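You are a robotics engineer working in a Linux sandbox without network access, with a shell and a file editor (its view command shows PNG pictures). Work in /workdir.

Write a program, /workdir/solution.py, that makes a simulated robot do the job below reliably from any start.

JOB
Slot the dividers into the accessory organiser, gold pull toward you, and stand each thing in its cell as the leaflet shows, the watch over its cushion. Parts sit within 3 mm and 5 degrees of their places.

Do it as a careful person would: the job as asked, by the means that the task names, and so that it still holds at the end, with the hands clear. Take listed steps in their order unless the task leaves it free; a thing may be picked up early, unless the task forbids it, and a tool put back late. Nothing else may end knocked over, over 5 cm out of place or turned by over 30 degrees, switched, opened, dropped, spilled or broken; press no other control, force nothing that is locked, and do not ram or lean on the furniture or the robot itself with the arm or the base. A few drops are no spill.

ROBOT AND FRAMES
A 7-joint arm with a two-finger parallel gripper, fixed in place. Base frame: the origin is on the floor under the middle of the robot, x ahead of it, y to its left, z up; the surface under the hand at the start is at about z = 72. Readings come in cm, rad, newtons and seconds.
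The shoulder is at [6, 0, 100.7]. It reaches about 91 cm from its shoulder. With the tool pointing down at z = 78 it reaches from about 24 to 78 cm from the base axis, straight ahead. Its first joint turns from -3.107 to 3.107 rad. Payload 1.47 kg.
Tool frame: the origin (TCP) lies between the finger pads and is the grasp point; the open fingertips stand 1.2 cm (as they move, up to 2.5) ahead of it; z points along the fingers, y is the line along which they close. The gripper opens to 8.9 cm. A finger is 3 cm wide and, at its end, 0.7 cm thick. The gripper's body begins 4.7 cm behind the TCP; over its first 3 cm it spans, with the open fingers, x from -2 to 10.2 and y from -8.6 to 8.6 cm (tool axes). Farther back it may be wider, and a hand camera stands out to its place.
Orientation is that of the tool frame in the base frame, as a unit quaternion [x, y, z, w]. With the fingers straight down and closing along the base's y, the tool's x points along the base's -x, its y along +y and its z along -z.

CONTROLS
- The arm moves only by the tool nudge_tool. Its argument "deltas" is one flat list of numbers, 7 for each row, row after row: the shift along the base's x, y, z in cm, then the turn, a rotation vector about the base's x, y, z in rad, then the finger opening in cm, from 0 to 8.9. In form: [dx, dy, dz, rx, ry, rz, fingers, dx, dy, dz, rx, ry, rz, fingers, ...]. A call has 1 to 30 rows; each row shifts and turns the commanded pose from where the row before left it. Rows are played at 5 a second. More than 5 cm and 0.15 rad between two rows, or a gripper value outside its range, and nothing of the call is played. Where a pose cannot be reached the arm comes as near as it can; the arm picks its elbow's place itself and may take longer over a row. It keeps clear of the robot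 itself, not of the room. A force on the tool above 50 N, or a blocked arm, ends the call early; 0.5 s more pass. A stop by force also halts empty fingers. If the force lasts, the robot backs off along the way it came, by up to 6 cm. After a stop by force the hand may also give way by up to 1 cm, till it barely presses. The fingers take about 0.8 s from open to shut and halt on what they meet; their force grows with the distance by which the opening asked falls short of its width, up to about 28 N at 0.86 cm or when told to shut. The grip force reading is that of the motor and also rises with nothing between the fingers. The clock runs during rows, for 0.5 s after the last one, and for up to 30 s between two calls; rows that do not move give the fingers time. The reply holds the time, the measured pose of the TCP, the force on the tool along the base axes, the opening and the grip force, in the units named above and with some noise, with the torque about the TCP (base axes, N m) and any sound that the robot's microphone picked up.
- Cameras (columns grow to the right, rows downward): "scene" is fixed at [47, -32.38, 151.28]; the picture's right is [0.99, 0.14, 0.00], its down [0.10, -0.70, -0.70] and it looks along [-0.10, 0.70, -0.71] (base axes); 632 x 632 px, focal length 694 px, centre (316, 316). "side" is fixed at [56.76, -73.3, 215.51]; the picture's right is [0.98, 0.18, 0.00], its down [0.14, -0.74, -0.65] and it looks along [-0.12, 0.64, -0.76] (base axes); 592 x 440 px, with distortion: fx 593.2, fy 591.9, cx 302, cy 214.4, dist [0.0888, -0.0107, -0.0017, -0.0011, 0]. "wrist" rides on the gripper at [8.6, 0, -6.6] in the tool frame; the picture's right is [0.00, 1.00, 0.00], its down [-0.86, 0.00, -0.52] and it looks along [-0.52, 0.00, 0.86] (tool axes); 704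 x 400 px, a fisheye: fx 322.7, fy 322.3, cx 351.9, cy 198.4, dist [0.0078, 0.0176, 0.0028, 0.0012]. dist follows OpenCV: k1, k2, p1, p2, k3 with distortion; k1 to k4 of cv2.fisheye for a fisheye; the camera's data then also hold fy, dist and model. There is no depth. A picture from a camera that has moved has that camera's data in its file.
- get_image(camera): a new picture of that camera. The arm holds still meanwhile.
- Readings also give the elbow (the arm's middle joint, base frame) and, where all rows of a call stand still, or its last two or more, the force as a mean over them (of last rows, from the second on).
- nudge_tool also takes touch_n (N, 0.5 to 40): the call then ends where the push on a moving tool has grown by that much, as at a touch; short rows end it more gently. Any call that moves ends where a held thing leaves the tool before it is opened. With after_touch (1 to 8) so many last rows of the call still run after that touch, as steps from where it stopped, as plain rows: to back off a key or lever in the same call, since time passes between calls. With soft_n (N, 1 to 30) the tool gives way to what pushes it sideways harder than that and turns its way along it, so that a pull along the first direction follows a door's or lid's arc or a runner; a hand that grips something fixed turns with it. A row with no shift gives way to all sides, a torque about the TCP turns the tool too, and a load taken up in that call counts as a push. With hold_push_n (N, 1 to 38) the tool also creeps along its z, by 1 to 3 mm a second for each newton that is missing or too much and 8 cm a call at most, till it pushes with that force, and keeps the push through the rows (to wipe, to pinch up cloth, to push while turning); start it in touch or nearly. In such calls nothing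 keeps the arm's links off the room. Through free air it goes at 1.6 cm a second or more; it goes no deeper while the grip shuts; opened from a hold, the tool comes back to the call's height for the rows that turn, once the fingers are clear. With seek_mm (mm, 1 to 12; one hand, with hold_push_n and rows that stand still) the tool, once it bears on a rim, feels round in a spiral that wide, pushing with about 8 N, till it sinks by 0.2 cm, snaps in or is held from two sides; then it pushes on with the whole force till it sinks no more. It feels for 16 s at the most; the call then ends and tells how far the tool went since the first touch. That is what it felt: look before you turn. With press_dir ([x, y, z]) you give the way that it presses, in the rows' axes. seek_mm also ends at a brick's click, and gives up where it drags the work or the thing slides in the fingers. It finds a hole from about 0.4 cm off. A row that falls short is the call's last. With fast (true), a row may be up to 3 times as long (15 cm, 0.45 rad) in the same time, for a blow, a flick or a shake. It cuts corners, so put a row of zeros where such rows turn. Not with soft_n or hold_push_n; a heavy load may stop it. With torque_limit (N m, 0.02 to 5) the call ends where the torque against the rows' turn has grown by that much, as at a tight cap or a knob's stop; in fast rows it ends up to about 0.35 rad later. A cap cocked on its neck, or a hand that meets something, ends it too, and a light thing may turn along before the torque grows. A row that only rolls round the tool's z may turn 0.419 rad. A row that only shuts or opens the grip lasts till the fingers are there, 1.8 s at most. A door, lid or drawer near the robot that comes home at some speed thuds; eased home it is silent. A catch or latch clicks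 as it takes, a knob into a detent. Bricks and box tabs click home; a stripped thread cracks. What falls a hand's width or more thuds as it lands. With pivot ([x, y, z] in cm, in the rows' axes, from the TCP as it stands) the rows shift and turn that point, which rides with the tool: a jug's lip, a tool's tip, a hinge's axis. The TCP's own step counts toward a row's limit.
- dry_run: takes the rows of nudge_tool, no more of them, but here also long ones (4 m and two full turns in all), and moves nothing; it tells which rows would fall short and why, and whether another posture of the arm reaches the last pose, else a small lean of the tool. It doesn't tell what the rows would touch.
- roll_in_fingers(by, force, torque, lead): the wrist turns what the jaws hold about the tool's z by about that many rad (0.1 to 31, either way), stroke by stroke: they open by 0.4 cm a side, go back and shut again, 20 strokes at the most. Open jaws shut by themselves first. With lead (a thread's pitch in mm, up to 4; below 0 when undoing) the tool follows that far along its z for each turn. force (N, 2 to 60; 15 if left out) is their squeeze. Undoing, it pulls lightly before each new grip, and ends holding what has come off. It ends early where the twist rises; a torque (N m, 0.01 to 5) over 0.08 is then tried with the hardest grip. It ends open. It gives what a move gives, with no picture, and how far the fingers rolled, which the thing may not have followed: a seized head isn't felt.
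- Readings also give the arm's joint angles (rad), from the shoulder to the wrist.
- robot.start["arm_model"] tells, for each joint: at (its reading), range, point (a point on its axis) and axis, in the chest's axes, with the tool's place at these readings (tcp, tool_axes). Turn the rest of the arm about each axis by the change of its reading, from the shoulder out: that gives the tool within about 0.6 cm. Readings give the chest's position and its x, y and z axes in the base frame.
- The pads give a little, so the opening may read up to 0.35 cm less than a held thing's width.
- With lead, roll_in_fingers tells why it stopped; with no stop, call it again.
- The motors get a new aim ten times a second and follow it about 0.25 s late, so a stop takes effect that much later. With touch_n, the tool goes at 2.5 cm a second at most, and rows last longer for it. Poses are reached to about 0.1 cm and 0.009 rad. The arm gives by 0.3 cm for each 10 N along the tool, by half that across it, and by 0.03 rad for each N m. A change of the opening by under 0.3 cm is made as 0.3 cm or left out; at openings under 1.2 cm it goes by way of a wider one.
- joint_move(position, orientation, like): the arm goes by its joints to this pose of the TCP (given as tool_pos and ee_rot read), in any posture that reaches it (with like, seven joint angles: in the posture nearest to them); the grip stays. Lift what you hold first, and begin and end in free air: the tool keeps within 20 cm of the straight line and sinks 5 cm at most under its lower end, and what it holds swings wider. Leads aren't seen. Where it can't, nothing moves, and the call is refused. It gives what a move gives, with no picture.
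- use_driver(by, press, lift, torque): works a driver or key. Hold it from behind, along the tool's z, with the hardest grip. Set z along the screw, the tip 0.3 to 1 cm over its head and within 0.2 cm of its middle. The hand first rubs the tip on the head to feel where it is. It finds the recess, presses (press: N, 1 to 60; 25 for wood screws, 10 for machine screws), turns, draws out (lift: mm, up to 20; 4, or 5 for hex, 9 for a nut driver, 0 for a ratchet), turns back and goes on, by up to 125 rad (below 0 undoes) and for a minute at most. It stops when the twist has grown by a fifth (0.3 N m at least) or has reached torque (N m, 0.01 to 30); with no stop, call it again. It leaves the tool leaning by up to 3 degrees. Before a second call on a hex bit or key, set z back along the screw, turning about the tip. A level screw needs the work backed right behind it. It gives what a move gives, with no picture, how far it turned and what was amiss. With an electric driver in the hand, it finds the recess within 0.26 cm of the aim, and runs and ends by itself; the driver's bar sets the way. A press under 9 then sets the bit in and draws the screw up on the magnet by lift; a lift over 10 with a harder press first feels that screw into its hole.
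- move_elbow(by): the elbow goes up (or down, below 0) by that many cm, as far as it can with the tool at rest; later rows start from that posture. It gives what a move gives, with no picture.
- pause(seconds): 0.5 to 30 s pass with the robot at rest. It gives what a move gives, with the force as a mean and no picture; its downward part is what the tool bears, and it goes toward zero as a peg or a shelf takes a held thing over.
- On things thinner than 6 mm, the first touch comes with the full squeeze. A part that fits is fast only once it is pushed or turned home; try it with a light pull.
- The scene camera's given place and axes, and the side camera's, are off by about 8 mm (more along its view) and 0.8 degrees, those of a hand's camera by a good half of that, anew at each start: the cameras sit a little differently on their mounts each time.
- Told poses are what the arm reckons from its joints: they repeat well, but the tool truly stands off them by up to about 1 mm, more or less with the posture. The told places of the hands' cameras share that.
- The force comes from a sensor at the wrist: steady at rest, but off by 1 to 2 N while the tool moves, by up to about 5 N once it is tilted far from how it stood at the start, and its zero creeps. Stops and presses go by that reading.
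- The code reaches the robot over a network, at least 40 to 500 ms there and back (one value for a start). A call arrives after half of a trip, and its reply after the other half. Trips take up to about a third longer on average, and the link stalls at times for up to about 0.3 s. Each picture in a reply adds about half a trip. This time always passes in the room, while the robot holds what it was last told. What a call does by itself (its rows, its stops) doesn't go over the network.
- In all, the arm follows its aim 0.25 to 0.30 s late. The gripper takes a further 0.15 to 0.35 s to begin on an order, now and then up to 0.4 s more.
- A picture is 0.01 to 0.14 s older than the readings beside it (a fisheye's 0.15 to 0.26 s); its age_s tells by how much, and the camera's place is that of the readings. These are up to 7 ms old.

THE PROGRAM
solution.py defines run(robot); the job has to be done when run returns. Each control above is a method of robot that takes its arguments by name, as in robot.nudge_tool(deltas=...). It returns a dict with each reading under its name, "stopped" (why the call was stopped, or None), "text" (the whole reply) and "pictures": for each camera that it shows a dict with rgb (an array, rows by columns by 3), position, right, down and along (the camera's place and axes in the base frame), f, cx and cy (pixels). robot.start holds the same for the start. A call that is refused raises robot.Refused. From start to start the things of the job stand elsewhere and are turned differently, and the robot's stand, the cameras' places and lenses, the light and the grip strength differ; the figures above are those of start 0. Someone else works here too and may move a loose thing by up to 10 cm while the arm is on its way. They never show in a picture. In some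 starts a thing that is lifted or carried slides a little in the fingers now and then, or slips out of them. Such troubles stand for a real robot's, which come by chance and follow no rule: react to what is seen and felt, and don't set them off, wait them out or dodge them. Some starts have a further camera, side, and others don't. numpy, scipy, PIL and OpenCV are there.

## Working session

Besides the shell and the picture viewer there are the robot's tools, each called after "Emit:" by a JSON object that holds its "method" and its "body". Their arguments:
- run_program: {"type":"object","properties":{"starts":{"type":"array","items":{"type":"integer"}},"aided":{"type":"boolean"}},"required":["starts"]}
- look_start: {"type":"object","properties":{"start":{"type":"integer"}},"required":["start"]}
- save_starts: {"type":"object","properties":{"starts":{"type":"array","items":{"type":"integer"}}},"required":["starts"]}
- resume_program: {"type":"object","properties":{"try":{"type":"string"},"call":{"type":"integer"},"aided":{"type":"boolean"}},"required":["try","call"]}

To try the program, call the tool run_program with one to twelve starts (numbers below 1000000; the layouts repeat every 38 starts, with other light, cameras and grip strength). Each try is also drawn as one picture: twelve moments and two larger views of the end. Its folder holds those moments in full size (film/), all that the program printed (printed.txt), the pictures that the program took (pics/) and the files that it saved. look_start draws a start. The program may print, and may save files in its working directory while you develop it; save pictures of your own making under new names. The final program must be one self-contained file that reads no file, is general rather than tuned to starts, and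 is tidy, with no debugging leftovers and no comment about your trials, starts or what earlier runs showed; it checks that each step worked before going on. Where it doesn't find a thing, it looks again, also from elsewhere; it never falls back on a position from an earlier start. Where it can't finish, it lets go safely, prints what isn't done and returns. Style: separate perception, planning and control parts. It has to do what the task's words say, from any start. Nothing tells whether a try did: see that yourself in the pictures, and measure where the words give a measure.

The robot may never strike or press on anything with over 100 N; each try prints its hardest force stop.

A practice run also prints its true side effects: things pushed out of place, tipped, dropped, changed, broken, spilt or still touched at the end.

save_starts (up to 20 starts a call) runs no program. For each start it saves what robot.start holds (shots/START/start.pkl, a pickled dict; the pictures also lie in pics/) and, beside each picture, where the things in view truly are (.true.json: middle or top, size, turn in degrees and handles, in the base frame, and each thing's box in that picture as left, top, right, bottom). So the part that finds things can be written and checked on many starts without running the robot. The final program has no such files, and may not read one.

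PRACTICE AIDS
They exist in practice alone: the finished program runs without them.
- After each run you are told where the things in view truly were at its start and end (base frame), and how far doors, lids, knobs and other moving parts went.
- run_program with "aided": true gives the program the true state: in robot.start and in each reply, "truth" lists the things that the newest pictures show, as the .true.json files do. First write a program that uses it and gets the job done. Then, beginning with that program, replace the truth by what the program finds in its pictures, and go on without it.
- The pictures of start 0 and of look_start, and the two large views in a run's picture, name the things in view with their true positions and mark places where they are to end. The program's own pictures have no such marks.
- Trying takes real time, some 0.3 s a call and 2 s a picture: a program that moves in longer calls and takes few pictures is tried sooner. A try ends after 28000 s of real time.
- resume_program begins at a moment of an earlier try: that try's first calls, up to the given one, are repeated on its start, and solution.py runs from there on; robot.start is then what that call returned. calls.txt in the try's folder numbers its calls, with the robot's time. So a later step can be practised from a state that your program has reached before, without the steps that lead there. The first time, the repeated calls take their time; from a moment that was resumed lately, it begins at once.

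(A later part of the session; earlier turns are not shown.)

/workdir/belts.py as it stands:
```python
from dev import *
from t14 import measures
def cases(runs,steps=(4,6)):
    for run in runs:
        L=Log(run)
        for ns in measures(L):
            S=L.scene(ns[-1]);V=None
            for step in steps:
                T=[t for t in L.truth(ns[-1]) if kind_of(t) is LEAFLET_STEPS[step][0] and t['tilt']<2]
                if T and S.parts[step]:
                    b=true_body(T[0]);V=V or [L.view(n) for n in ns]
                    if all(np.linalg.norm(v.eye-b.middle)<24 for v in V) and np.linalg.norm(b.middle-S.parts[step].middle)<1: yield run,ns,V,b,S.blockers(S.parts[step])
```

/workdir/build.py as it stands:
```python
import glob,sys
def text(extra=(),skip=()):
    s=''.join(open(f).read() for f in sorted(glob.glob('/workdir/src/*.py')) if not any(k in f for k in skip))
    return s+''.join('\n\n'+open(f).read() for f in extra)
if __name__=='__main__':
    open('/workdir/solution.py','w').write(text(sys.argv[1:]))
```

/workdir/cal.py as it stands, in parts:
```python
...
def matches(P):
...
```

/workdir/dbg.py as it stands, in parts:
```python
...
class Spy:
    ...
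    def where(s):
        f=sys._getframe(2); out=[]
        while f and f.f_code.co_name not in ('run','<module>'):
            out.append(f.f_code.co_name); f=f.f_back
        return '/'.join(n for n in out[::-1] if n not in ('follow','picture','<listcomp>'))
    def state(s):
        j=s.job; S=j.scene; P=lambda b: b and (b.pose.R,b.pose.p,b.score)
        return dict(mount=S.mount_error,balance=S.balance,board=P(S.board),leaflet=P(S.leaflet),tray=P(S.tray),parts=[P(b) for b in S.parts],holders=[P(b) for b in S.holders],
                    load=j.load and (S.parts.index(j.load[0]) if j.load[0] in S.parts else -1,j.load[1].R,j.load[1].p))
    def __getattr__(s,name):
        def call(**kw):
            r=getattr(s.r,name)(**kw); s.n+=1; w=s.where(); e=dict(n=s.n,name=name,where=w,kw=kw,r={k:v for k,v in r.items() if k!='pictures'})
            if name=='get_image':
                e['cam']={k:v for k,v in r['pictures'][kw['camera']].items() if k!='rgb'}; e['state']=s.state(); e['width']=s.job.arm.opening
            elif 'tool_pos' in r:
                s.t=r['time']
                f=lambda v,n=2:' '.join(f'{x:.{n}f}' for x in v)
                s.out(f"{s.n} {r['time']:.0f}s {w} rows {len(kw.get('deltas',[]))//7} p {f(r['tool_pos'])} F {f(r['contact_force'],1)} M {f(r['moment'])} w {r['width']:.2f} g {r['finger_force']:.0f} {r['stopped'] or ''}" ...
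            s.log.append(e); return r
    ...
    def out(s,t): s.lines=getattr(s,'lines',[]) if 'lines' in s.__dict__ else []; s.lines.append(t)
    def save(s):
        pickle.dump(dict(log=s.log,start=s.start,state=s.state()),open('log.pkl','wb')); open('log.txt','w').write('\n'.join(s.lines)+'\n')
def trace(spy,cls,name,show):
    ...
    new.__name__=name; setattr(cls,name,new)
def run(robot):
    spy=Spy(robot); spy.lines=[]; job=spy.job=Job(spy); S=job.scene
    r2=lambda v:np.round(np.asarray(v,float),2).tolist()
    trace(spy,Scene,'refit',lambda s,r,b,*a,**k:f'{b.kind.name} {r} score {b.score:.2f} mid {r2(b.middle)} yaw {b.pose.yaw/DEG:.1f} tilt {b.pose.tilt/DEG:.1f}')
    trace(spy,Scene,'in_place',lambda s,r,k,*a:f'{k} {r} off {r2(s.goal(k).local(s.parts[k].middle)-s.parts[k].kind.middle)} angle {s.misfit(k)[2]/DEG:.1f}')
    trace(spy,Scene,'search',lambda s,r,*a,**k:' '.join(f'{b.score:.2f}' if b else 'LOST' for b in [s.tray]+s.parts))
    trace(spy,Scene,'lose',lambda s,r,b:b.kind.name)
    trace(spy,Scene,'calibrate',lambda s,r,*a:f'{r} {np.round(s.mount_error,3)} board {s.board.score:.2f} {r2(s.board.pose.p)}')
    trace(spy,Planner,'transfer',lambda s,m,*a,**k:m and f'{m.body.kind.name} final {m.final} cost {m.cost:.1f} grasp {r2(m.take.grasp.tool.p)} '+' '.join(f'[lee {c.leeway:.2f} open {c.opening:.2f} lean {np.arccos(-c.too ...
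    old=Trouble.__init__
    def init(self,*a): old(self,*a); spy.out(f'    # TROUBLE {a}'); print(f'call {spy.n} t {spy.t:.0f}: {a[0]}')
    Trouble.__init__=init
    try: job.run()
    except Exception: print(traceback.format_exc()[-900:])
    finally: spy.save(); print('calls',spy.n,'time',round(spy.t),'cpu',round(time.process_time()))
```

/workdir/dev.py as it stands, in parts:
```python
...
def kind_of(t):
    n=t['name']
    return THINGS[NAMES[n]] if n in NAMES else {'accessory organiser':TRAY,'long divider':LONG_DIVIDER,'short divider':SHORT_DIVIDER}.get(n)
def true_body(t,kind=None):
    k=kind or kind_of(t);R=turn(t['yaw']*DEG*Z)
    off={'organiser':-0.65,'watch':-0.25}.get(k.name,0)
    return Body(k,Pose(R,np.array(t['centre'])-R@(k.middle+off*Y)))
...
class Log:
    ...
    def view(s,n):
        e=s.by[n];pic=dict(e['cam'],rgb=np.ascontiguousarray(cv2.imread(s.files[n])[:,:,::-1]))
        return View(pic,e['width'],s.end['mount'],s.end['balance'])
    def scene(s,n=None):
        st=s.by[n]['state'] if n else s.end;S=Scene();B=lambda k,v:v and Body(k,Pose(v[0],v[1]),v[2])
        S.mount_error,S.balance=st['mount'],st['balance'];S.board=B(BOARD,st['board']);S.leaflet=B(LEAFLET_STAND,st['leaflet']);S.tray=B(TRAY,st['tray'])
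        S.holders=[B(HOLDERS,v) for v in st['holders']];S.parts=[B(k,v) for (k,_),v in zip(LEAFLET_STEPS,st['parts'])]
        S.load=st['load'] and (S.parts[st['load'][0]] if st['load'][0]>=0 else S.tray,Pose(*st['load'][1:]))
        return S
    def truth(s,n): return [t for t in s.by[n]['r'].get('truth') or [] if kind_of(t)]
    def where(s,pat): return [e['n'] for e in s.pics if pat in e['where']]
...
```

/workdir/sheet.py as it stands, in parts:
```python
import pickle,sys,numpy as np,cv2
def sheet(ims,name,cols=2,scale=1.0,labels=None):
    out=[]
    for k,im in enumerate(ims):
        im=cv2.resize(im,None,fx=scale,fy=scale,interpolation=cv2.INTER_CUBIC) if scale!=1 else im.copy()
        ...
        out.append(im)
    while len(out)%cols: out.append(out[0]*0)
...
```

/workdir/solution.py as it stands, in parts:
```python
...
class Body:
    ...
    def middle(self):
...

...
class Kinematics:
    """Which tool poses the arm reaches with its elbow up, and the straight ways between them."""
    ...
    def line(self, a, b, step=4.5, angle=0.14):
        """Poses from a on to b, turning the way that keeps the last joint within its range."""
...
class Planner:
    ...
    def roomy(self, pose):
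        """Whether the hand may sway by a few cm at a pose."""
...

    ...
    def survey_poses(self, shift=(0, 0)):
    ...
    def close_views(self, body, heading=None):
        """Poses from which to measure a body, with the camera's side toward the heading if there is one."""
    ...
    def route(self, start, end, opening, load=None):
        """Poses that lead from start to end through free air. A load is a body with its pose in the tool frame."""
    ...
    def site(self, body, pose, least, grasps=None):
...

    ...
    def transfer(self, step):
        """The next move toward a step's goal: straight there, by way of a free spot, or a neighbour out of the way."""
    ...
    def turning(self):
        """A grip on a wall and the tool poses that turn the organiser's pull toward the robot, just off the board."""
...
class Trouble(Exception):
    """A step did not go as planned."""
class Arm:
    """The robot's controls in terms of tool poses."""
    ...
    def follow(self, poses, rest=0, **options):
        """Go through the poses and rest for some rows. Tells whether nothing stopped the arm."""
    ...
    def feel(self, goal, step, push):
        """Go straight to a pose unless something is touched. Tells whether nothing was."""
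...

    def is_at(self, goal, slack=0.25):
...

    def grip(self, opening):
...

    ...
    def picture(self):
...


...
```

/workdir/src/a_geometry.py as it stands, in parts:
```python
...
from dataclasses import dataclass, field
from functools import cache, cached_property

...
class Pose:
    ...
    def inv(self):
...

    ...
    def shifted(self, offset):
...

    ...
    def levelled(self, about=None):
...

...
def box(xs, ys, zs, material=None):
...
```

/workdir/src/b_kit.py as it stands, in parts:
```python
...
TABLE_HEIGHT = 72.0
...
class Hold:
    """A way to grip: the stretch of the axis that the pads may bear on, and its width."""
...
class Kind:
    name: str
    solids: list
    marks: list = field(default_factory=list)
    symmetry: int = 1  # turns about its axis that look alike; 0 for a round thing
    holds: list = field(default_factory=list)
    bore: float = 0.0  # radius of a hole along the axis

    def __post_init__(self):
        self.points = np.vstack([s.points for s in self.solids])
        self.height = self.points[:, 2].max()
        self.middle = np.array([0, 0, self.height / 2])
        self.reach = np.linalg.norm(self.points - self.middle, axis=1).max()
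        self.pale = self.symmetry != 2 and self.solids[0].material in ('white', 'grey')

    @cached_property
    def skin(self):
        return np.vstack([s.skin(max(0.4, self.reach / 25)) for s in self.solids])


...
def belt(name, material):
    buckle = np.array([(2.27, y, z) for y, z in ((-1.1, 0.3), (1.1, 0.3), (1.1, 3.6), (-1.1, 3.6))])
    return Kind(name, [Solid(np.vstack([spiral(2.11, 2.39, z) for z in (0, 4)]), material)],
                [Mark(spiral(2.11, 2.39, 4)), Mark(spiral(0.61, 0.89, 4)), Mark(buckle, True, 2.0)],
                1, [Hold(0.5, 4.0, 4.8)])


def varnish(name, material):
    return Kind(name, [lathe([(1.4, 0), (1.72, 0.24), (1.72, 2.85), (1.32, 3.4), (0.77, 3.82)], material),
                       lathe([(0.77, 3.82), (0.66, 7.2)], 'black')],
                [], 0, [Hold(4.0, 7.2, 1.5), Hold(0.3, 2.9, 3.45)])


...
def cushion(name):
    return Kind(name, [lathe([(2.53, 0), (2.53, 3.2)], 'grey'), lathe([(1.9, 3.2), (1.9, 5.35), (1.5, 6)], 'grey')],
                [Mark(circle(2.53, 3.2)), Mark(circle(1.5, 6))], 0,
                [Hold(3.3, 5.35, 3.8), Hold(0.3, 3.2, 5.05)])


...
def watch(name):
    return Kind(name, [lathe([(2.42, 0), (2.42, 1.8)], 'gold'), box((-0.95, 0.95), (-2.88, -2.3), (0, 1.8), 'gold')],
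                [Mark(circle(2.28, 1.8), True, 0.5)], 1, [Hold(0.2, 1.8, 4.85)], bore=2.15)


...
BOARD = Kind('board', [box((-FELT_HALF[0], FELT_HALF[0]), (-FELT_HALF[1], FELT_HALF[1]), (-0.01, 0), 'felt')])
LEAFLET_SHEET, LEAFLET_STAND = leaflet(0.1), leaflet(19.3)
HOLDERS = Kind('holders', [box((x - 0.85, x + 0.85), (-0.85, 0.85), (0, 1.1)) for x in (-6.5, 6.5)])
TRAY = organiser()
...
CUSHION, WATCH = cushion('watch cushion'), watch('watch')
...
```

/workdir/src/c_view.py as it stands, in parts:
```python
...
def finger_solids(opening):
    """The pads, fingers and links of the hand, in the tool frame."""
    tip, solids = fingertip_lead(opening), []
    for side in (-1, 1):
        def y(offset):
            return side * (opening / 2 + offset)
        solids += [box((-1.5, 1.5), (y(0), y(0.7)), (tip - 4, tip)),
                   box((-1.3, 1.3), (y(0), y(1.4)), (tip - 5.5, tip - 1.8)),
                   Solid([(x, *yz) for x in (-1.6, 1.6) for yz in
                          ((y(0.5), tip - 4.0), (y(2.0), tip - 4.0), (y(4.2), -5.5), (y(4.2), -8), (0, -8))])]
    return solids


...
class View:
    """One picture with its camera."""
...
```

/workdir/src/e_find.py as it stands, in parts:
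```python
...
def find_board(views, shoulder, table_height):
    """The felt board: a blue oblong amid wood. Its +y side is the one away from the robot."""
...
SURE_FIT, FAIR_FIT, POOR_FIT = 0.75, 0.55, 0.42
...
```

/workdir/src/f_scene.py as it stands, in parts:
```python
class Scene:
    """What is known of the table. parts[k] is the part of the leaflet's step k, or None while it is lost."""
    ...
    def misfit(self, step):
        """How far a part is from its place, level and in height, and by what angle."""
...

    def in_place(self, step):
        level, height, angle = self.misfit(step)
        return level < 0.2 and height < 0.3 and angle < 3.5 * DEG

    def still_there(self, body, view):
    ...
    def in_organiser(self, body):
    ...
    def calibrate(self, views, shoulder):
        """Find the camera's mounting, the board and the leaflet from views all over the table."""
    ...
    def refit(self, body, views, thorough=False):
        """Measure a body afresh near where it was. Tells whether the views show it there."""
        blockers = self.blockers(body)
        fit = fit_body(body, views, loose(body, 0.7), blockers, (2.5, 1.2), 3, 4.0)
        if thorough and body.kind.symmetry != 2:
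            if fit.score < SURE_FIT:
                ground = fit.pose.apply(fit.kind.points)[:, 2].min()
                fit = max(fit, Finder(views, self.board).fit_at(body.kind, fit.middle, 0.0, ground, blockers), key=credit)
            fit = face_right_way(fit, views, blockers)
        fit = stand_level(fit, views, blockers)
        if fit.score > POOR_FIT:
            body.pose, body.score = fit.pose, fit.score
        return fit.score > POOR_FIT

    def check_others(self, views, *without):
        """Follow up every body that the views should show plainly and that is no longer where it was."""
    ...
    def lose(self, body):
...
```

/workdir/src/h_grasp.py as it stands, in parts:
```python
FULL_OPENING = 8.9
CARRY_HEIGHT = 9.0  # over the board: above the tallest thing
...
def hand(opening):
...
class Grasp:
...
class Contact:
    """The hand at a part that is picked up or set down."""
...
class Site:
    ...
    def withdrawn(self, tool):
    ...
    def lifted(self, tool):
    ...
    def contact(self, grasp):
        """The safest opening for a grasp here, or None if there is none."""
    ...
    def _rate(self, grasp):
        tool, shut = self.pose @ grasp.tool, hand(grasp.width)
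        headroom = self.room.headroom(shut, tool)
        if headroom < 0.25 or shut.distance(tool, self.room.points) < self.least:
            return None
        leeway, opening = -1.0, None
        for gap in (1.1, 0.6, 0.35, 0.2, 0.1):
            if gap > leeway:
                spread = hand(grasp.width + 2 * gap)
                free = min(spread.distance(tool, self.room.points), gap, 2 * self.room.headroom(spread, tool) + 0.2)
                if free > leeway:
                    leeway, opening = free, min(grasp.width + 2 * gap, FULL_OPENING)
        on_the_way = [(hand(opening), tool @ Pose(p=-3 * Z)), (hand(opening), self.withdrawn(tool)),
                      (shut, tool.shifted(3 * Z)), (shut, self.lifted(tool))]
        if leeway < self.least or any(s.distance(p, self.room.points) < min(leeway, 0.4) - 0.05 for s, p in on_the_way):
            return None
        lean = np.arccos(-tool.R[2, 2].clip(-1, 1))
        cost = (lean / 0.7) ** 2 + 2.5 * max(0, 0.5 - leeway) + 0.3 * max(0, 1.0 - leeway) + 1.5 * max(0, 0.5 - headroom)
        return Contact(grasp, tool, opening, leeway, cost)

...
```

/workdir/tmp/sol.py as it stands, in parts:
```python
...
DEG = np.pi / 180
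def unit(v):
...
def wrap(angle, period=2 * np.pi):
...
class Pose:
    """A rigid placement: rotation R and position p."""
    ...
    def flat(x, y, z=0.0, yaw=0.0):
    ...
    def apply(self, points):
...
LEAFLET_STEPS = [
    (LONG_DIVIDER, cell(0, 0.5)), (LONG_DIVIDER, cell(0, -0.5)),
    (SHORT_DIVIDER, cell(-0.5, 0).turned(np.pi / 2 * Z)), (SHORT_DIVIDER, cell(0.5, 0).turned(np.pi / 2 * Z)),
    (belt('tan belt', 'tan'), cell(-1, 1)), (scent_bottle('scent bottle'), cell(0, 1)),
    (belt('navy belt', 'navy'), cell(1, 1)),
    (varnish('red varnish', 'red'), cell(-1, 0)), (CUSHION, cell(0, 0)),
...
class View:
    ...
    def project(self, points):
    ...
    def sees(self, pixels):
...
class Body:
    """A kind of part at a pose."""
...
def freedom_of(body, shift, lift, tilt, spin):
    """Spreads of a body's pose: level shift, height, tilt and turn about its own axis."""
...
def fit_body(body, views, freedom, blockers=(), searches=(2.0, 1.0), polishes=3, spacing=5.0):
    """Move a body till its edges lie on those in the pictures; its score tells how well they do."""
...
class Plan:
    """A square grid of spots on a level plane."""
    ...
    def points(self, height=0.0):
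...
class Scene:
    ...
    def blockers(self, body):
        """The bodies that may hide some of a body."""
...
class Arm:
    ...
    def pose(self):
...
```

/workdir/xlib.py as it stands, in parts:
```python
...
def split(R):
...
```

View /workdir/tmp/a.png

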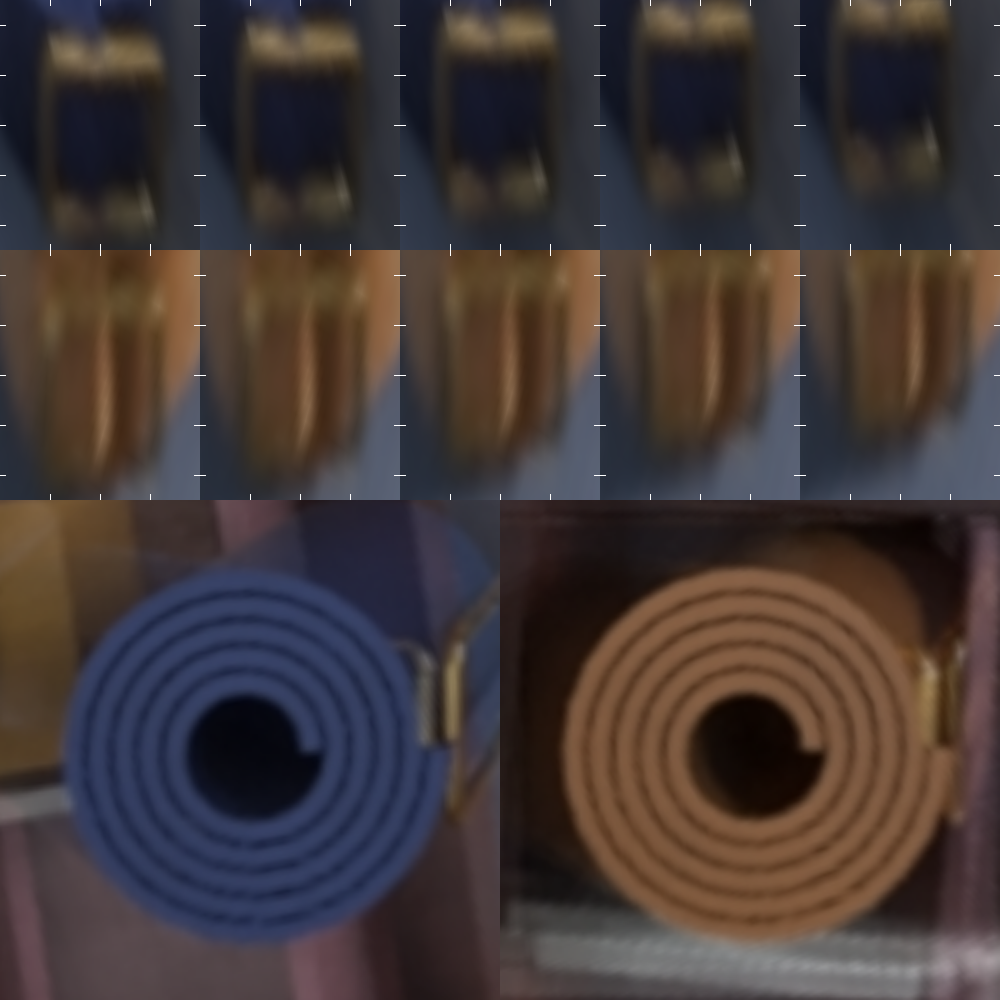

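```bash
cd /workdir && cat > v3.py <<'E'
from belts import *
C=list(cases(['012_start0','012_start9','011_start0']))
def coil(R,xy,soft):
    r=np.hypot(xy[...,0],xy[...,1]);a=np.arctan2(xy[...,1],xy[...,0])%(2*np.pi)
    s=(r-0.61)/0.3-a/(2*np.pi)
    im=(s>0)*(1-0.5*(np.abs(s-np.round(s))<0.12)*(s>0.5))
    return im.astype('f4'),s
def yaw_of(b,v):
    g=np.arange(-2.6,2.61,0.025);P=np.stack(np.meshgrid(g,g,4.0),-1)[:,:,0]
    T,s=coil(0,P,0);T=cv2.GaussianBlur(T,(0,0),2.0)
    m=(s<4.7)&(np.hypot(P[...,0],P[...,1])<2.0)&(np.hypot(P[...,0],P[...,1])>0.4);m[::2]=0;m[:,::2]=0
    pts,t=P[m],T[m];img=cv2.cvtColor(v.rgb,cv2.COLOR_RGB2GRAY).astype('f4')
    A=np.column_stack([t,t*pts[:,0],t*pts[:,1],np.ones(len(t)),(1-t)*pts[:,0],(1-t)*pts[:,1]]);Q=np.linalg.qr(A)[0]
    def res(x):
        q=b.pose.apply(Pose.flat(x[0],x[1],x[2],x[3]).apply(pts));uv=v.project(q)
        val=ndimage.map_coordinates(img,uv.T[::-1],order=1);return val-Q@(Q.T@val)
    r=least_squares(res,np.zeros(4),x_scale=[.05,.05,.3,.05],diff_step=None)
    return r.x,r.fun.std()
for run,ns,V,b,bl in C:
    b0=fit_body(b,V,freedom_of(b,0.1,0.1,0,0),bl,(1.0,),3,3.0);out=[]
    for v in V:
        for d in (-6,6):
            g=Body(b.kind,b0.pose@Pose.flat(0,0,0,d*DEG));g=fit_body(g,[v],freedom_of(g,0.1,0,0,0),bl,(),2,3.0);x,e=yaw_of(g,v);out.append(f'{d+x[3]/DEG:5.1f}')
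        out.append(f'(z {x[2]:.2f} e {e:.1f})')
    print(run,ns,b.kind.name,*out)
E
time python3 v3.py
```

```text
012_start0 [213, 215] tan belt  -3.2   2.6 (z 0.00 e 5.4)  -4.4   3.0 (z -0.02 e 6.8)
012_start0 [234, 236] tan belt  -3.5   0.8 (z 0.00 e 5.5)  -3.9   2.9 (z -0.00 e 6.9)
012_start0 [502, 504] tan belt  -5.9   6.8 (z 0.06 e 16.7)  -6.5   6.0 (z -0.00 e 23.0)
012_start9 [309, 311] navy belt  -4.1   1.1 (z 0.00 e 2.9)  -2.9   5.1 (z 0.00 e 3.6)
012_start9 [523, 525] tan belt  -4.1   6.9 (z 0.01 e 25.6)  -6.4   5.0 (z -0.01 e 29.2)
real	0m5.089s
user	0m6.942s
sys	0m0.259s
```

```bash
cd /workdir && cat > belts.py <<'E'
from dev import *
def cases(runs,steps=(4,6)):
    for run in runs:
        L=Log(run);P=[e['n'] for e in L.pics if 'measure/look' in e['where'] and 'search' not in e['where']]
        for n in P:
            S=L.scene(n);v=None
            for step in steps:
                T=[t for t in L.truth(n) if kind_of(t) is LEAFLET_STEPS[step][0] and t['tilt']<2]
                if T and S.parts[step]:
                    b=true_body(T[0]);v=v or L.view(n)
                    if np.linalg.norm(v.eye-b.middle)<25 and np.linalg.norm(b.middle-S.parts[step].middle)<1 and v.sees(v.project(b.skin)).all(): yield run,n,[v],b,S.blockers(S.parts[step])
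E
cat > v3.py <<'E'
from belts import *
C=list(cases(['012_start0','012_start9','011_start0']))
def coil(R,xy,soft):
    r=np.hypot(xy[...,0],xy[...,1]);a=np.arctan2(xy[...,1],xy[...,0])%(2*np.pi)
    s=(r-0.61)/0.3-a/(2*np.pi)
    im=(s>0)*(1-0.5*(np.abs(s-np.round(s))<0.12)*(s>0.5))
    return im.astype('f4'),s
g=np.arange(-2.6,2.61,0.025);P=np.stack(np.meshgrid(g,g,4.0),-1)[:,:,0]
T,s=coil(0,P,0);T=cv2.GaussianBlur(T,(0,0),2.0)
m=(s<4.7)&(np.hypot(P[...,0],P[...,1])<2.0)&(np.hypot(P[...,0],P[...,1])>0.45);m[::2]=0;m[:,::2]=0
pts,t=P[m],T[m]
A=np.column_stack([t,t*pts[:,0],t*pts[:,1],np.ones(len(t)),(1-t)*pts[:,0],(1-t)*pts[:,1]]);Q=np.linalg.qr(A)[0]
def yaw_of(b,v):
    img=cv2.cvtColor(v.rgb,cv2.COLOR_RGB2GRAY).astype('f8')
    def res(x):
        q=b.pose.apply(Pose.flat(x[0],x[1],x[2],x[3]).apply(pts));uv=v.project(q)
        val=ndimage.map_coordinates(img,uv.T[::-1],order=1);return (val-Q@(Q.T@val))/val.std()
    r=least_squares(res,np.zeros(4),x_scale=[.05,.05,.3,.05])
    return r.x,r.fun.std()
for run,ns,V,b,bl in C:
    b0=fit_body(b,V,freedom_of(b,0.1,0,0,0),bl,(1.0,),3,3.0);out=[]
    for v in V:
        for d in (-6,6):
            g=Body(b.kind,b0.pose@Pose.flat(0,0,0,d*DEG));x,e=yaw_of(g,v);out.append(f'{d+x[3]/DEG:5.1f}')
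        out.append(f'(xyz {x[:3]} e {e:.2f})')
    print(run,ns,b.kind.name,*out)
E
time python3 v3.py
```

```text
012_start0 190 tan belt  -2.0  -0.3 (xyz [-0.03 -0.01  0.05] e 0.21)
012_start0 192 tan belt  -2.4   2.2 (xyz [0.   0.02 0.01] e 0.37)
012_start0 213 tan belt  -1.7  -0.0 (xyz [-0.04  0.03  0.05] e 0.20)
012_start0 215 tan belt  -2.8  -1.1 (xyz [-0.02 -0.02 -0.06] e 0.34)
012_start0 234 tan belt  -1.7  -0.6 (xyz [-0.04  0.03  0.07] e 0.20)
012_start0 236 tan belt  -3.8   0.7 (xyz [0.02 0.01 0.01] e 0.33)
012_start0 255 tan belt  -2.1  -0.1 (xyz [-0.05  0.03  0.08] e 0.19)
012_start0 257 tan belt  -3.1  -0.6 (xyz [-0.02 -0.02 -0.03] e 0.35)
012_start0 261 navy belt  -3.0  -1.3 (xyz [-0.04  0.03  0.06] e 0.17)
012_start0 280 tan belt  -3.5   0.6 (xyz [0.01 0.02 0.08] e 0.26)
012_start0 282 tan belt  -4.7   1.7 (xyz [0.04 0.01 0.01] e 0.44)
012_start0 284 navy belt  -3.8  -1.4 (xyz [-0.03  0.03  0.04] e 0.25)
012_start0 286 navy belt  -4.7  -2.5 (xyz [-0.02  0.01 -0.01] e 0.36)
012_start0 305 tan belt  -3.2   3.7 (xyz [0.05 0.02 0.05] e 0.33)
012_start0 305 navy belt  -2.2  -1.1 (xyz [-0.06  0.01  0.06] e 0.19)
012_start0 307 navy belt  -2.8  -1.1 (xyz [-0.09 -0.02 -0.05] e 0.36)
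012_start0 336 navy belt  -2.1  -0.7 (xyz [-0.05  0.02  0.04] e 0.19)
012_start0 363 navy belt  -3.0  -1.1 (xyz [-0.   -0.    0.05] e 0.17)
012_start0 365 navy belt  -5.0   0.1 (xyz [ 0.01 -0.    0.04] e 0.29)
012_start0 419 navy belt  -4.7  -0.2 (xyz [-0.04 -0.03  0.07] e 0.19)
012_start0 504 navy belt  -3.3   0.1 (xyz [0.01 0.   0.08] e 0.27)
012_start9 194 tan belt  -2.6  -0.8 (xyz [-0.06  0.04  0.16] e 0.22)
012_start9 198 tan belt  -2.7  -0.6 (xyz [0.07 0.05 0.13] e 0.21)
012_start9 219 tan belt  -3.2  -1.1 (xyz [-0.1   0.05  0.18] e 0.18)
012_start9 221 tan belt  -2.4  -2.4 (xyz [0.04 0.08 0.12] e 0.24)
012_start9 246 tan belt  -3.4   0.1 (xyz [0.03 0.07 0.18] e 0.25)
012_start9 248 tan belt  -2.9  -0.6 (xyz [0.08 0.04 0.1 ] e 0.22)
012_start9 250 navy belt  -2.6  -1.1 (xyz [-0.05 -0.06  0.18] e 0.20)
012_start9 252 navy belt  -3.4  -1.1 (xyz [-0.05  0.04  0.11] e 0.21)
012_start9 273 tan belt  -3.3   0.2 (xyz [0.07 0.05 0.15] e 0.25)
012_start9 309 tan belt  -5.5  -1.1 (xyz [0.06 0.04 0.15] e 0.24)
012_start9 309 navy belt  -1.6  -1.0 (xyz [-0.12  0.05  0.17] e 0.20)
012_start9 311 navy belt  -2.2  -0.3 (xyz [0.03 0.05 0.13] e 0.24)
012_start9 330 tan belt  -4.0  -1.2 (xyz [0.08 0.05 0.14] e 0.26)
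012_start9 330 navy belt  -2.5  -1.5 (xyz [-0.09  0.08  0.19] e 0.19)
012_start9 332 navy belt  -2.6  -0.5 (xyz [0.04 0.07 0.13] e 0.24)
012_start9 334 navy belt  -2.7  -1.8 (xyz [ 0.05 -0.01  0.11] e 0.22)
012_start9 359 navy belt  -2.1  -0.6 (xyz [-0.11  0.05  0.17] e 0.17)
012_start9 386 navy belt  -1.7  -1.7 (xyz [-0.18 -0.01  0.17] e 0.15)
012_start9 523 navy belt  -1.5   0.0 (xyz [-0.18  0.01  0.19] e 0.15)
real	0m15.294s
user	0m16.046s
sys	0m0.412s
```

```bash
cd /workdir && cat > v3.py <<'E'
from belts import *
C=list(cases(['012_start0','012_start9','011_start0']))
@cache
def coil_pattern():
    """Spots on a coiled belt's top with their shade: the band is light, the gaps and the hole are dark."""
    spots = Plan(Pose(p=4 * Z), (2.2, 2.2), 0.02).points()
    radius = np.linalg.norm(spots[..., :2], axis=2)
    turns = (radius - 0.61) / 0.3 - np.arctan2(spots[..., 1] + 0.02, spots[..., 0]) / (2 * np.pi) % 1
    shade = ndimage.gaussian_filter((turns > 0) * np.where((np.abs(wrap(turns, 1)) < 0.12) & (turns > 0.5), 0.5, 1), 2.5)
    keep = (radius > 0.45) & (radius < 2) & np.all(np.indices(radius.shape) % 2 == 0, 0)
    return spots[keep], shade[keep]


def coil_turn(body, view):
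    """By how much a belt is turned from its pose, going by its coil's inner end, and how well the coil matches."""
    spots, shade = coil_pattern()
    grey = view.rgb.mean(2)
    inner_end = np.linalg.norm(spots[:, :2] - (0.75, 0), axis=1) < 0.35

    def mismatch(shift, spin, rows):
        pixels = view.project((body.pose @ Pose.flat(*shift, spin)).apply(spots[rows]))
        seen = ndimage.map_coordinates(grey, pixels.T[::-1], order=1)
        return unit(seen - seen.mean()) - unit(shade[rows] - shade[rows].mean())
    centring = least_squares(mismatch, np.zeros(3), x_scale=(1, 1, 6), args=(0.0, ~inner_end))
    spin = min(np.arange(-20, 20.1, 0.5) * DEG, key=lambda a: np.linalg.norm(mismatch(centring.x, a, inner_end)))
    return spin, 1 - centring.cost
E=[]
for run,ns,V,b,bl in C:
    b0=fit_body(b,V,freedom_of(b,0.1,0,0,0),bl,(1.0,),3,3.0);out=[]
    for v in V:
        for d in (-8,8):
            g=Body(b.kind,b0.pose@Pose.flat(0,0,0,d*DEG));t0=time.time();x,e=coil_turn(g,v);out.append(f'{d+x/DEG:5.1f}');E.append(d+x/DEG)
        g=Body(b.kind,b0.pose@Pose(np.diag([1,-1,-1.]),(0,0,4))@Pose(np.diag([1,1,-1.]),(0,0,4)))
        out.append(f'(match {e:.2f} mirrored {coil_turn(g,v)[1]:.2f}) {time.time()-t0:.2f}s')
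    print(run,ns,b.kind.name,*out)
print(np.mean(E),np.std(E))
E
time python3 v3.py | awk 'NR%2==1'
```

```text
012_start0 190 tan belt   1.5   1.5 (match 0.97 mirrored 0.85) 0.14s
012_start0 213 tan belt   1.5   2.0 (match 0.97 mirrored 0.85) 0.31s
012_start0 234 tan belt   1.5   1.5 (match 0.97 mirrored 0.84) 0.31s
012_start0 255 tan belt   1.0   1.0 (match 0.97 mirrored 0.85) 0.24s
012_start0 261 navy belt   0.5   0.5 (match 0.96 mirrored 0.84) 0.22s
012_start0 282 tan belt   1.0   1.0 (match 0.72 mirrored 0.58) 0.24s
012_start0 286 navy belt   1.0   1.0 (match 0.88 mirrored 0.74) 0.33s
012_start0 305 navy belt   1.0   1.0 (match 0.97 mirrored 0.85) 0.24s
012_start0 336 navy belt   1.5   1.5 (match 0.97 mirrored 0.85) 0.21s
012_start0 365 navy belt   1.0   1.5 (match 0.96 mirrored 0.82) 0.22s
012_start0 504 navy belt   1.0   1.5 (match 0.97 mirrored 0.82) 0.21s
012_start9 198 tan belt   1.5   1.5 (match 0.97 mirrored 0.84) 0.24s
012_start9 221 tan belt   0.5   0.5 (match 0.96 mirrored 0.81) 0.12s
012_start9 248 tan belt   0.5   1.0 (match 0.96 mirrored 0.82) 0.27s
012_start9 252 navy belt   1.0   1.0 (match 0.97 mirrored 0.87) 0.18s
012_start9 309 tan belt   0.5   0.5 (match 0.95 mirrored 0.81) 0.22s
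012_start9 311 navy belt   1.5   1.5 (match 0.96 mirrored 0.82) 0.14s
012_start9 330 navy belt   0.5   0.5 (match 0.98 mirrored 0.85) 0.22s
012_start9 334 navy belt   0.5   1.0 (match 0.96 mirrored 0.82) 0.17s
012_start9 386 navy belt   1.0   1.0 (match 0.98 mirrored 0.86) 0.14s
1.0875 0.42407988634218424
real	0m14.974s
user	0m15.936s
sys	0m0.332s
```

```bash
cd /workdir && python3 - <<'E'
import re
def sub(f,a,b,n=1):
    s=open(f).read();assert a in s,(f,a);open(f,'w').write(s.replace(a,b,n))
K='src/b_kit.py'
sub(K,"(2.27, y, z) for y, z in ((-1.1, 0.3), (1.1, 0.3), (1.1, 3.6), (-1.1, 3.6))","(2.3, y, z) for y, z in ((-1.07, 0.35), (1.07, 0.35), (1.07, 3.6), (-1.07, 3.6))")
sub(K,"1, [Hold(0.5, 4.0, 4.8)])","1, [Hold(0.5, 4.0, 5.0)], coiled=True)")
sub(K,"Hold(4.0, 7.2, 1.5)","Hold(4.0, 7.2, 1.6)")
sub(K,"Hold(0.2, 1.8, 4.85)","Hold(0.2, 1.8, 4.9)")
sub(K,"    bore: float = 0.0  # radius of a hole along the axis\n","    bore: float = 0.0  # radius of a hole along the axis\n    coiled: bool = False\n    give: float = 0.15  # by how much less than its width a grip on it reads\n")
sub(K,"[Hold(3.3, 5.35, 3.8), Hold(0.3, 3.2, 5.05)])","[Hold(3.3, 5.35, 3.8), Hold(0.3, 3.2, 5.05)], give=0.4)")
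V='src/c_view.py'
sub(V,"box((-1.3, 1.3), (y(0), y(1.4)), (tip - 5.5, tip - 1.8)),","box((-1.4, 1.4), (y(0), y(1.5)), (tip - 5.5, tip - 0.7)),")
sub('src/h_grasp.py',"for gap in (1.1, 0.6, 0.35, 0.2, 0.1):","for gap in (1.1, 0.6, 0.35, 0.2):")
F='src/e_find.py'
s=open(F).read()
s+='''

@cache
def coil_pattern():
    """Spots on a coiled belt's top with their shade: the band is light, the gaps and the hole are dark."""
    spots = Plan(Pose(p=4 * Z), (2.2, 2.2), 0.02).points()
    radius = np.linalg.norm(spots[..., :2], axis=2)
    turns = (radius - 0.61) / 0.3 - np.arctan2(spots[..., 1], spots[..., 0]) / (2 * np.pi) % 1
    gap = (np.abs(wrap(turns, 1)) < 0.12) & (turns > 0.5)
    shade = ndimage.gaussian_filter((turns > 0) * np.where(gap, 0.5, 1), 2.5)
    keep = (radius > 0.45) & (radius < 2) & np.all(np.indices(radius.shape) % 2 == 0, 0)
    return spots[keep], shade[keep]


def coil_turn(pose, view):
    """By how much a belt is turned from a pose, going by its coil's inner end, and how well the coil matches."""
    spots, shade = coil_pattern()
    grey = view.rgb.mean(2)
    inner_end = np.linalg.norm(spots[:, :2] - (0.75, 0), axis=1) < 0.35

    def mismatch(shift, spin, rows):
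        pixels = view.project((pose @ Pose.flat(*shift, spin)).apply(spots[rows]))
        seen = ndimage.map_coordinates(grey, pixels.T[::-1], order=1)
        return unit(seen - seen.mean()) - unit(shade[rows] - shade[rows].mean())
    centring = least_squares(mismatch, np.zeros(3), x_scale=(1, 1, 6), args=(0.0, ~inner_end), max_nfev=20)
    spin = min(np.arange(-20, 20.1, 0.5) * DEG, key=lambda a: np.linalg.norm(mismatch(centring.x, a, inner_end)))
    return spin, 1 - centring.cost


def align_coil(body, views):
    """A belt's pose with its turn about its axis taken from the views that show its coil."""
    turns = [spin for spin, match in (coil_turn(body.pose, view) for view in views) if match > 0.8]
    return body.pose @ Pose.flat(0, 0, 0, np.median(turns)) if turns else body.pose
'''
open(F,'w').write(s)
S='src/f_scene.py'
sub(S,'''            body.pose, body.score = fit.pose, fit.score
        return fit.score > POOR_FIT
''','''            body.pose, body.score = align_coil(fit, views) if body.kind.coiled else fit.pose, fit.score
        return fit.score > POOR_FIT
''')
sub(S,'''    def in_place(self, step):
        level, height, angle = self.misfit(step)
        return level < 0.2 and height < 0.3 and angle < 3.5 * DEG
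''','''    def in_place(self, step, share=1.0):
        """Whether a part is in its place, to within a share of what the job allows."""
        if self.tray is None or self.parts[step] is None:
            return False
        level, height, angle = self.misfit(step)
        return level < 0.3 * share and height < 0.33 and angle < 5 * DEG * share

    def pull_faces_robot(self):
        return abs(wrap(self.tray.pose.yaw - self.board.pose.yaw)) < 3 * DEG
''')
E
cat > src/k_job.py <<'E'


@dataclass
class Load:
    """A body between the fingers."""
    body: Body
    held: Pose  # its pose in the tool frame
    width: float  # what the opening reads while it is there
    site: Site  # where it was taken from
    contact: Contact


class Eyes:
    """Takes the hand's camera round the table and keeps the scene up to date."""

    def __init__(self, hand_, scene, planner):
        self.hand, self.scene, self.planner = hand_, scene, planner
        self.searches = 0

    def look(self, poses):
        views = []
        for pose in poses:
            self.hand.travel(pose, FULL_OPENING)
            self.hand.tidy_posture()
            views.append(self.hand.view())
        return views

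    def look_all_over(self):
        """Views of the whole table, each time from other places."""
        shift = ((0, 0), (5, 5), (-4, -5))[self.searches % 3]
        self.searches += 1
        return self.look(self.planner.survey_poses(shift))

    def survey(self, pictures):
        scene, shoulder = self.scene, self.planner.kinematics.shoulder
        scene.board = find_board([View(p) for camera, p in pictures.items() if camera != 'wrist'], shoulder, TABLE_HEIGHT)
        for _ in range(3):
            views = self.look_all_over()
            if scene.calibrate(views, shoulder):
                return scene.search(views)
        raise Trouble('the board and the leaflet are not found')

    def search(self):
        views = self.look_all_over()
        self.scene.check_others(views)
        self.scene.search(views)

    def measure_tray(self):
        """Find the organiser and measure it from close by. Gives the views."""
        for _ in range(3):
            if self.scene.tray is None:
                self.search()
            if tray := self.scene.tray:
                views = self.look(self.planner.close_views(tray))
                if self.scene.refit(tray, views):
                    return views
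                self.scene.lose(tray)
        raise Trouble('the organiser is not found')

    def measure(self, step):
        """Find a step's part and measure it from close by."""
        scene = self.scene
        for _ in range(3):
            if scene.tray is None:
                self.measure_tray()
            if scene.parts[step] is None:
                self.search()
            if (part := scene.parts[step]) and scene.tray:
                inside = scene.in_organiser(part)
                views = self.look(self.planner.close_views(scene.tray if inside and part.kind.symmetry == 2 else part))
                if inside:
                    scene.refit(scene.tray, views)
                found = scene.refit(part, views, True)
                if not found:
                    scene.lose(part)
                scene.check_others(views, part)
                if found and scene.tray:
                    return part
        raise Trouble('it is not found')

    def inspect(self):
        """Measure the organiser and all that is in it."""
        views = self.measure_tray()
        for part in self.scene.parts:
            if part and self.scene.in_organiser(part) and not self.scene.refit(part, views):
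                self.scene.lose(part)


class Hand:
    """Moves about, picks up and sets down, and checks each of these by feel and sight."""

    def __init__(self, arm, scene, planner):
        self.arm, self.scene, self.planner = arm, scene, planner
        self.load = None

    def view(self):
        return View(self.arm.picture(), self.arm.opening, self.scene.mount_error, self.scene.balance)

    def tidy_posture(self):
        if not self.load and self.planner.roomy(self.arm.pose):
            self.arm.tidy_posture()

    def check_load(self):
        if self.load and self.arm.reading['stopped']:
            self.arm.follow([], 3)
        if self.load and self.arm.opening < self.load.width - 0.25:
            self.scene.lose(self.load.body)
            self.load = None
            raise Trouble('it slipped out of the fingers')

    def move(self, poses, rest=0):
        """Follow poses on which nothing should be in the way."""
        free = self.arm.follow(poses, rest)
        self.check_load()
        if not free:
            raise Trouble('the arm was stopped on its way')

    def go(self, goal, step=2.0):
        self.move(self.planner.kinematics.line(self.arm.aim, goal, step))

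    def travel(self, goal, opening=None):
        """Go to a pose through free air. Tells whether it was reached."""
        arm, load = self.arm, self.load and (self.load.body, self.load.held)
        if opening is not None:
            arm.asked = opening
        for _ in range(2):
            self.move(self.planner.route(arm.aim, goal, max(arm.asked, arm.opening), load), 2)
            if arm.is_at(goal, 0.6):
                return True
            self.tidy_posture()
        return False

    def take(self, body, site, contact):
        """Grip a body and check that it is between the fingers."""
        arm, tool, width = self.arm, contact.tool, contact.grasp.width
        above = site.withdrawn(tool)
        if not self.travel(above, FULL_OPENING):
            raise Trouble('it is out of reach')
        if not self.scene.still_there(body, self.view()):
            raise Trouble('it has moved')
        arm.grip(contact.opening)
        if not (arm.feel(tool @ Pose(p=-4 * Z), 0.5, 5) and arm.feel(tool, 0.3, 4) and arm.is_at(tool)):
            arm.go(above)
            raise Trouble('the fingers met something')
        arm.grip(width - 1)
        if abs(arm.opening - width + body.kind.give) > min(0.25 + body.kind.give, 0.45 * width):
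            self.let_go(contact.opening, above)
            raise Trouble('the grip is wrong')
        self.load = Load(body, contact.grasp.tool.inv(), arm.opening, site, contact)

    def let_go(self, opening, above):
        arm = self.arm
        if self.load:
            self.load.body.pose = arm.pose @ self.load.held
        self.load = None
        arm.grip(opening)
        arm.go(arm.aim @ Pose(p=-3 * Z), 0.5)
        arm.go(above)

    def lower(self, rest):
        """Lower the load till it touches. Gives how far above its resting pose the tool then is."""
        arm = self.arm
        if arm.pose.p[2] < rest.p[2] + 1.7 or arm.feel(rest.shifted(1.5 * Z), 0.3, 4):
            arm.feel(rest.shifted(-0.6 * Z), 0.1, 3)
        self.check_load()
        return arm.pose.p[2] - rest.p[2]

    def slot_in(self, rest):
        """Ease a divider into its slots, stepping aside from whatever it meets on the way."""
        arm, axes = self.arm, (rest @ self.load.held).levelled().R
        arm.feel(rest.shifted(4.3 * Z), 0.4, 4)
        self.move([], 3)
        free, aim, blind = arm.wrench, rest, 0
        for _ in range(24):
            arm.feel(aim.shifted(-0.6 * Z), 0.1, 2.5)
            self.move([arm.aim.shifted(-0.08 * Z)], 3)
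            force, torque = (arm.wrench - free).reshape(2, 3) @ axes
            height = arm.pose.p[2] - rest.p[2]
            if height < 0.35:
                arm.feel(aim.shifted(-0.8 * Z), 0.05, 4)
                return self.check_load()
            # A load on one end shows as a torque; the slots' slanted mouths push the divider toward their middle.
            push = np.array([force[0] + torque[1] / 0.09, force[1]])
            if np.abs(push).max() > 0.6:
                aim = aim.shifted(axes[:, :2] @ (0.08 * push / np.abs(push).max()))
            elif force[2] > 0.8:
                blind += 1
                aim = aim.shifted(axes[:, int(height > 2.2)] * (-1) ** blind * blind * (0.15 if height > 2.2 else 0.07))
            self.move([aim.shifted((height + 0.12) * Z)], 1)
        raise Trouble('it does not go into its slots')

    def carry_out(self, move):
        body, goal = move.body, move.put.tool
        self.take(body, move.source, move.take)
        self.view()
        self.go(move.take.tool.shifted(2 * Z), 0.4)
        self.go(move.source.lifted(move.take.tool))
        if not self.travel(move.target.lifted(goal)):
            raise Trouble('its place is out of reach')
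        view = self.view()
        body.pose = self.arm.pose @ self.load.held
        if move.final and not self.scene.still_there(self.scene.tray, view):
            self.scene.lose(self.scene.tray)
            raise Trouble('the organiser has moved')
        if body.kind.symmetry == 2:
            self.slot_in(goal)
        elif self.lower(goal) > 1.5:
            raise Trouble('something is in the way at its place')
        self.let_go(move.put.opening, move.target.withdrawn(goal))

    def turn_organiser(self, site, contact, lift, tools):
        self.take(self.scene.tray, site, contact)
        self.go(contact.tool.shifted(lift * Z), 0.3)
        self.move(tools, 1)
        self.lower(tools[-1].shifted(-lift * Z))
        self.let_go(contact.opening, site.withdrawn(self.arm.pose))

    def come_clear(self):
        """After trouble: put back what is held, and rise clear of the table's things."""
        arm, load, safe = self.arm, self.load, self.scene.board.pose.p[2] + CARRY_HEIGHT
        if load and load.body.kind is TRAY:
            arm.feel(arm.aim.shifted(-CARRY_HEIGHT * Z), 0.2, 3)
            self.let_go(load.contact.opening, load.site.withdrawn(arm.pose))
        elif load:
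            try:
                self.go(arm.aim.shifted(max(safe - (arm.aim @ load.held).p[2], 0) * Z), 0.6)
                self.travel(load.site.lifted(load.contact.tool))
                self.lower(load.contact.tool)
                self.let_go(load.contact.opening, load.site.withdrawn(load.contact.tool))
            except Trouble:
                if self.load:
                    arm.feel(arm.aim.shifted((safe - 2 * CARRY_HEIGHT - arm.aim.p[2]) * Z), 0.3, 3)
                    self.let_go(load.contact.opening, load.site.withdrawn(arm.pose))
        arm.go(arm.aim.shifted(max(safe + 3 - arm.aim.p[2], 0) * Z), 1.0)


class Job:
    """Works through the leaflet's steps, and checks each before the next."""

    def __init__(self, robot):
        self.start, self.scene = robot.start, Scene()
        kinematics = Kinematics(robot.start)
        self.planner, self.arm = Planner(kinematics, self.scene), Arm(robot, kinematics)
        self.hand = Hand(self.arm, self.scene, self.planner)
        self.eyes = Eyes(self.hand, self.scene, self.planner)

    def keep_trying(self, name, action, attempts):
        """Repeat an action till it tells that nothing is left to do."""
        for attempt in range(attempts):
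            try:
                if action(attempt):
                    return True
            except Trouble as trouble:
                print(f'{name}: {trouble}')
                self.hand.come_clear()
        return False

    def face_organiser(self, attempt):
        self.eyes.measure_tray()
        if self.scene.pull_faces_robot():
            return True
        if not (turning := self.planner.turning()):
            raise Trouble('there is no way to turn it')
        self.hand.turn_organiser(*turning)
        return False

    def place(self, step, attempt):
        self.eyes.measure(step)
        if self.scene.in_place(step, 0.65 if attempt < 3 else 0.9):
            return True
        if not (move := self.planner.transfer(step)):
            raise Trouble('there is no way to move it')
        self.hand.carry_out(move)
        return False

    def left_to_do(self):
        return [step for step in range(len(LEAFLET_STEPS)) if not self.scene.in_place(step, 0.9)]

    def work(self):
        self.eyes.survey(self.start['pictures'])
        for _ in range(3):
            if not self.keep_trying(TRAY.name, self.face_organiser, 6):
                return
            for step in self.left_to_do():
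                kind = LEAFLET_STEPS[step][0]
                if not self.keep_trying(kind.name, partial(self.place, step), 8) and (kind.symmetry == 2 or kind is CUSHION):
                    return
            self.eyes.inspect()
            if not self.left_to_do() and self.scene.pull_faces_robot():
                return

    def run(self):
        home = self.arm.pose
        try:
            self.work()
            self.hand.travel(home, FULL_OPENING)
        except Trouble as trouble:
            print(trouble)
            self.hand.come_clear()
        undone = [LEAFLET_STEPS[step][0].name for step in self.left_to_do()]
        if not (self.scene.tray and self.scene.pull_faces_robot()):
            undone.insert(0, 'organiser with its pull toward the robot')
        print('Not in place: ' + ', '.join(undone) if undone else 'Everything is in its place.')


def run(robot):
    Job(robot).run()
E
sed -i 's/^from functools import cache, cached_property/from functools import cache, cached_property, partial/' src/a_geometry.py
python3 - <<'E'
s=open('/workdir/dbg.py').read()
s=s.replace("load=j.load and (S.parts.index(j.load[0]) if j.load[0] in S.parts else -1,j.load[1].R,j.load[1].p))","load=(l:=j.hand.load) and (S.parts.index(l.body) if l.body in S.parts else -1,l.held.R,l.held.p))")
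s=s.replace("if n not in ('follow','picture','<listcomp>')","if n not in ('follow','picture','<listcomp>','work','keep_trying','move','view','carry_out','experiment')")
s=s.replace("{r['stopped'] or ''}","{(r['stopped'] or '').replace('stopped in row','STOP').split(';')[0].replace(': the force on the tool changed by as much as was asked','')}")
s=s.replace("def run(robot):\n    spy=Spy(robot); spy.lines=[]; job=spy.job=Job(spy); S=job.scene\n","""RESUME=None
def restore(job,st):
    S=job.scene;B=lambda k,v:v and Body(k,Pose(v[0],v[1]),v[2])
    S.mount_error,S.balance=st['mount'],st['balance'];S.board=B(BOARD,st['board']);S.leaflet=B(LEAFLET_STAND,st['leaflet']);S.tray=B(TRAY,st['tray'])
    S.holders=[B(HOLDERS,v) for v in st['holders']];S.parts=[B(k,v) for (k,_),v in zip(LEAFLET_STEPS,st['parts'])]
    job.arm.asked=st['asked']
    if st['load']:
        body=S.parts[st['load'][0]] if st['load'][0]>=0 else S.tray;held=Pose(*st['load'][1:]);g=Grasp(held.inv(),job.arm.opening)
        job.hand.load=Load(body,held,job.arm.opening,job.planner.site(body,body.pose,0.0,[g]),Contact(g,body.pose@g.tool,g.width+2,1,0))
    job.eyes.survey=lambda *a:None
def run(robot):
    spy=Spy(robot); spy.lines=[]
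    if RESUME:
        import base64; st=pickle.loads(base64.b64decode(RESUME)); spy.start={**st['start'],**robot.start}; spy.start.update({k:st['start'][k] for k in ('arm_model','chest axes','chest position')}); spy.n=st['n']
    job=spy.job=Job(spy); S=job.scene
    if RESUME: restore(job,st)
""")
s=s.replace("    try: job.run()\n","    try: experiment(job,spy) if 'experiment' in globals() else job.run()\n")
s=s.replace("print(f'call {spy.n} t {spy.t:.0f}: {a[0]}')","print(f'[{spy.n}]',end=' ')")
s=s.replace("lambda s,r,k,*a:f'{k} {r} off","lambda s,r,k,*a:(r or S.tray and S.parts[k] and S.in_organiser(S.parts[k])) and sys._getframe(2).f_code.co_name=='place' and f'{k} {r} off")
s=s.replace("open('log.txt','w')","open('log.txt','w')")
open('/workdir/dbg.py','w').write(s)
E
cat > resume.py <<'E'
"""resume.py RUN N [experiment.py]: build solution.py to go on from call N of a run"""
import sys,pickle,base64,build
run,n=sys.argv[1],int(sys.argv[2])
D=pickle.load(open(f'runs/{run}/log.pkl','rb'))
e=[e for e in D['log'] if e['n']==n][0];assert e['name']!='get_image'
pics=[p for p in D['log'] if 'state' in p]
st=dict(min(pics,key=lambda p:abs(p['n']-n-0.6))['state'])
st['asked']=[x for x in D['log'] if x['n']<=n and 'deltas' in x['kw']][-1]['kw']['deltas'][-1]
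st['start']={k:v for k,v in D['start'].items() if k not in('pictures','truth','text')};st['n']=n
t=build.text()+'\n'+open('dbg.py').read().replace('RESUME=None',f'RESUME={base64.b64encode(pickle.dumps(st))!r}')
if len(sys.argv)>3: t+='\n'+open(sys.argv[3]).read()
open('solution.py','w').write(t);print(e['where'],'load',st['load'] and st['load'][0])
E
cat build.py; sed -n 165,172p runs/012_start3/calls.txt | cut -c1-150; grep -E "^16[6-9] " runs/012_start3/log.txt | cut -c1-120
```

```text
import glob,sys
def text(extra=(),skip=()):
    s=''.join(open(f).read() for f in sorted(glob.glob('/workdir/src/*.py')) if not any(k in f for k in skip))
    return s+''.join('\n\n'+open(f).read() for f in extra)
if __name__=='__main__':
    open('/workdir/solution.py','w').write(text(sys.argv[1:]))
165 306.3 s get_image
166 308.1 s nudge_tool
167 309.8 s nudge_tool
168 313.3 s nudge_tool
169 313.5 s get_image
170 315.3 s nudge_tool
171 316.2 s nudge_tool
172 317.8 s nudge_tool
166 308s do_step/carry_out/go rows 5 p 12.36 72.72 78.71 F -0.2 0.1 -0.8 M -0.01 -0.01 0.03 w 0.40 g 26 
167 310s do_step/carry_out/go rows 4 p 12.41 72.71 85.49 F 0.2 0.6 -0.6 M -0.06 0.05 0.05 w 0.40 g 26 
168 313s do_step/carry_out/travel rows 14 p 28.78 45.08 85.53 F -0.3 0.0 -0.7 M -0.01 -0.01 0.01 w 0.40 g 26 
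```

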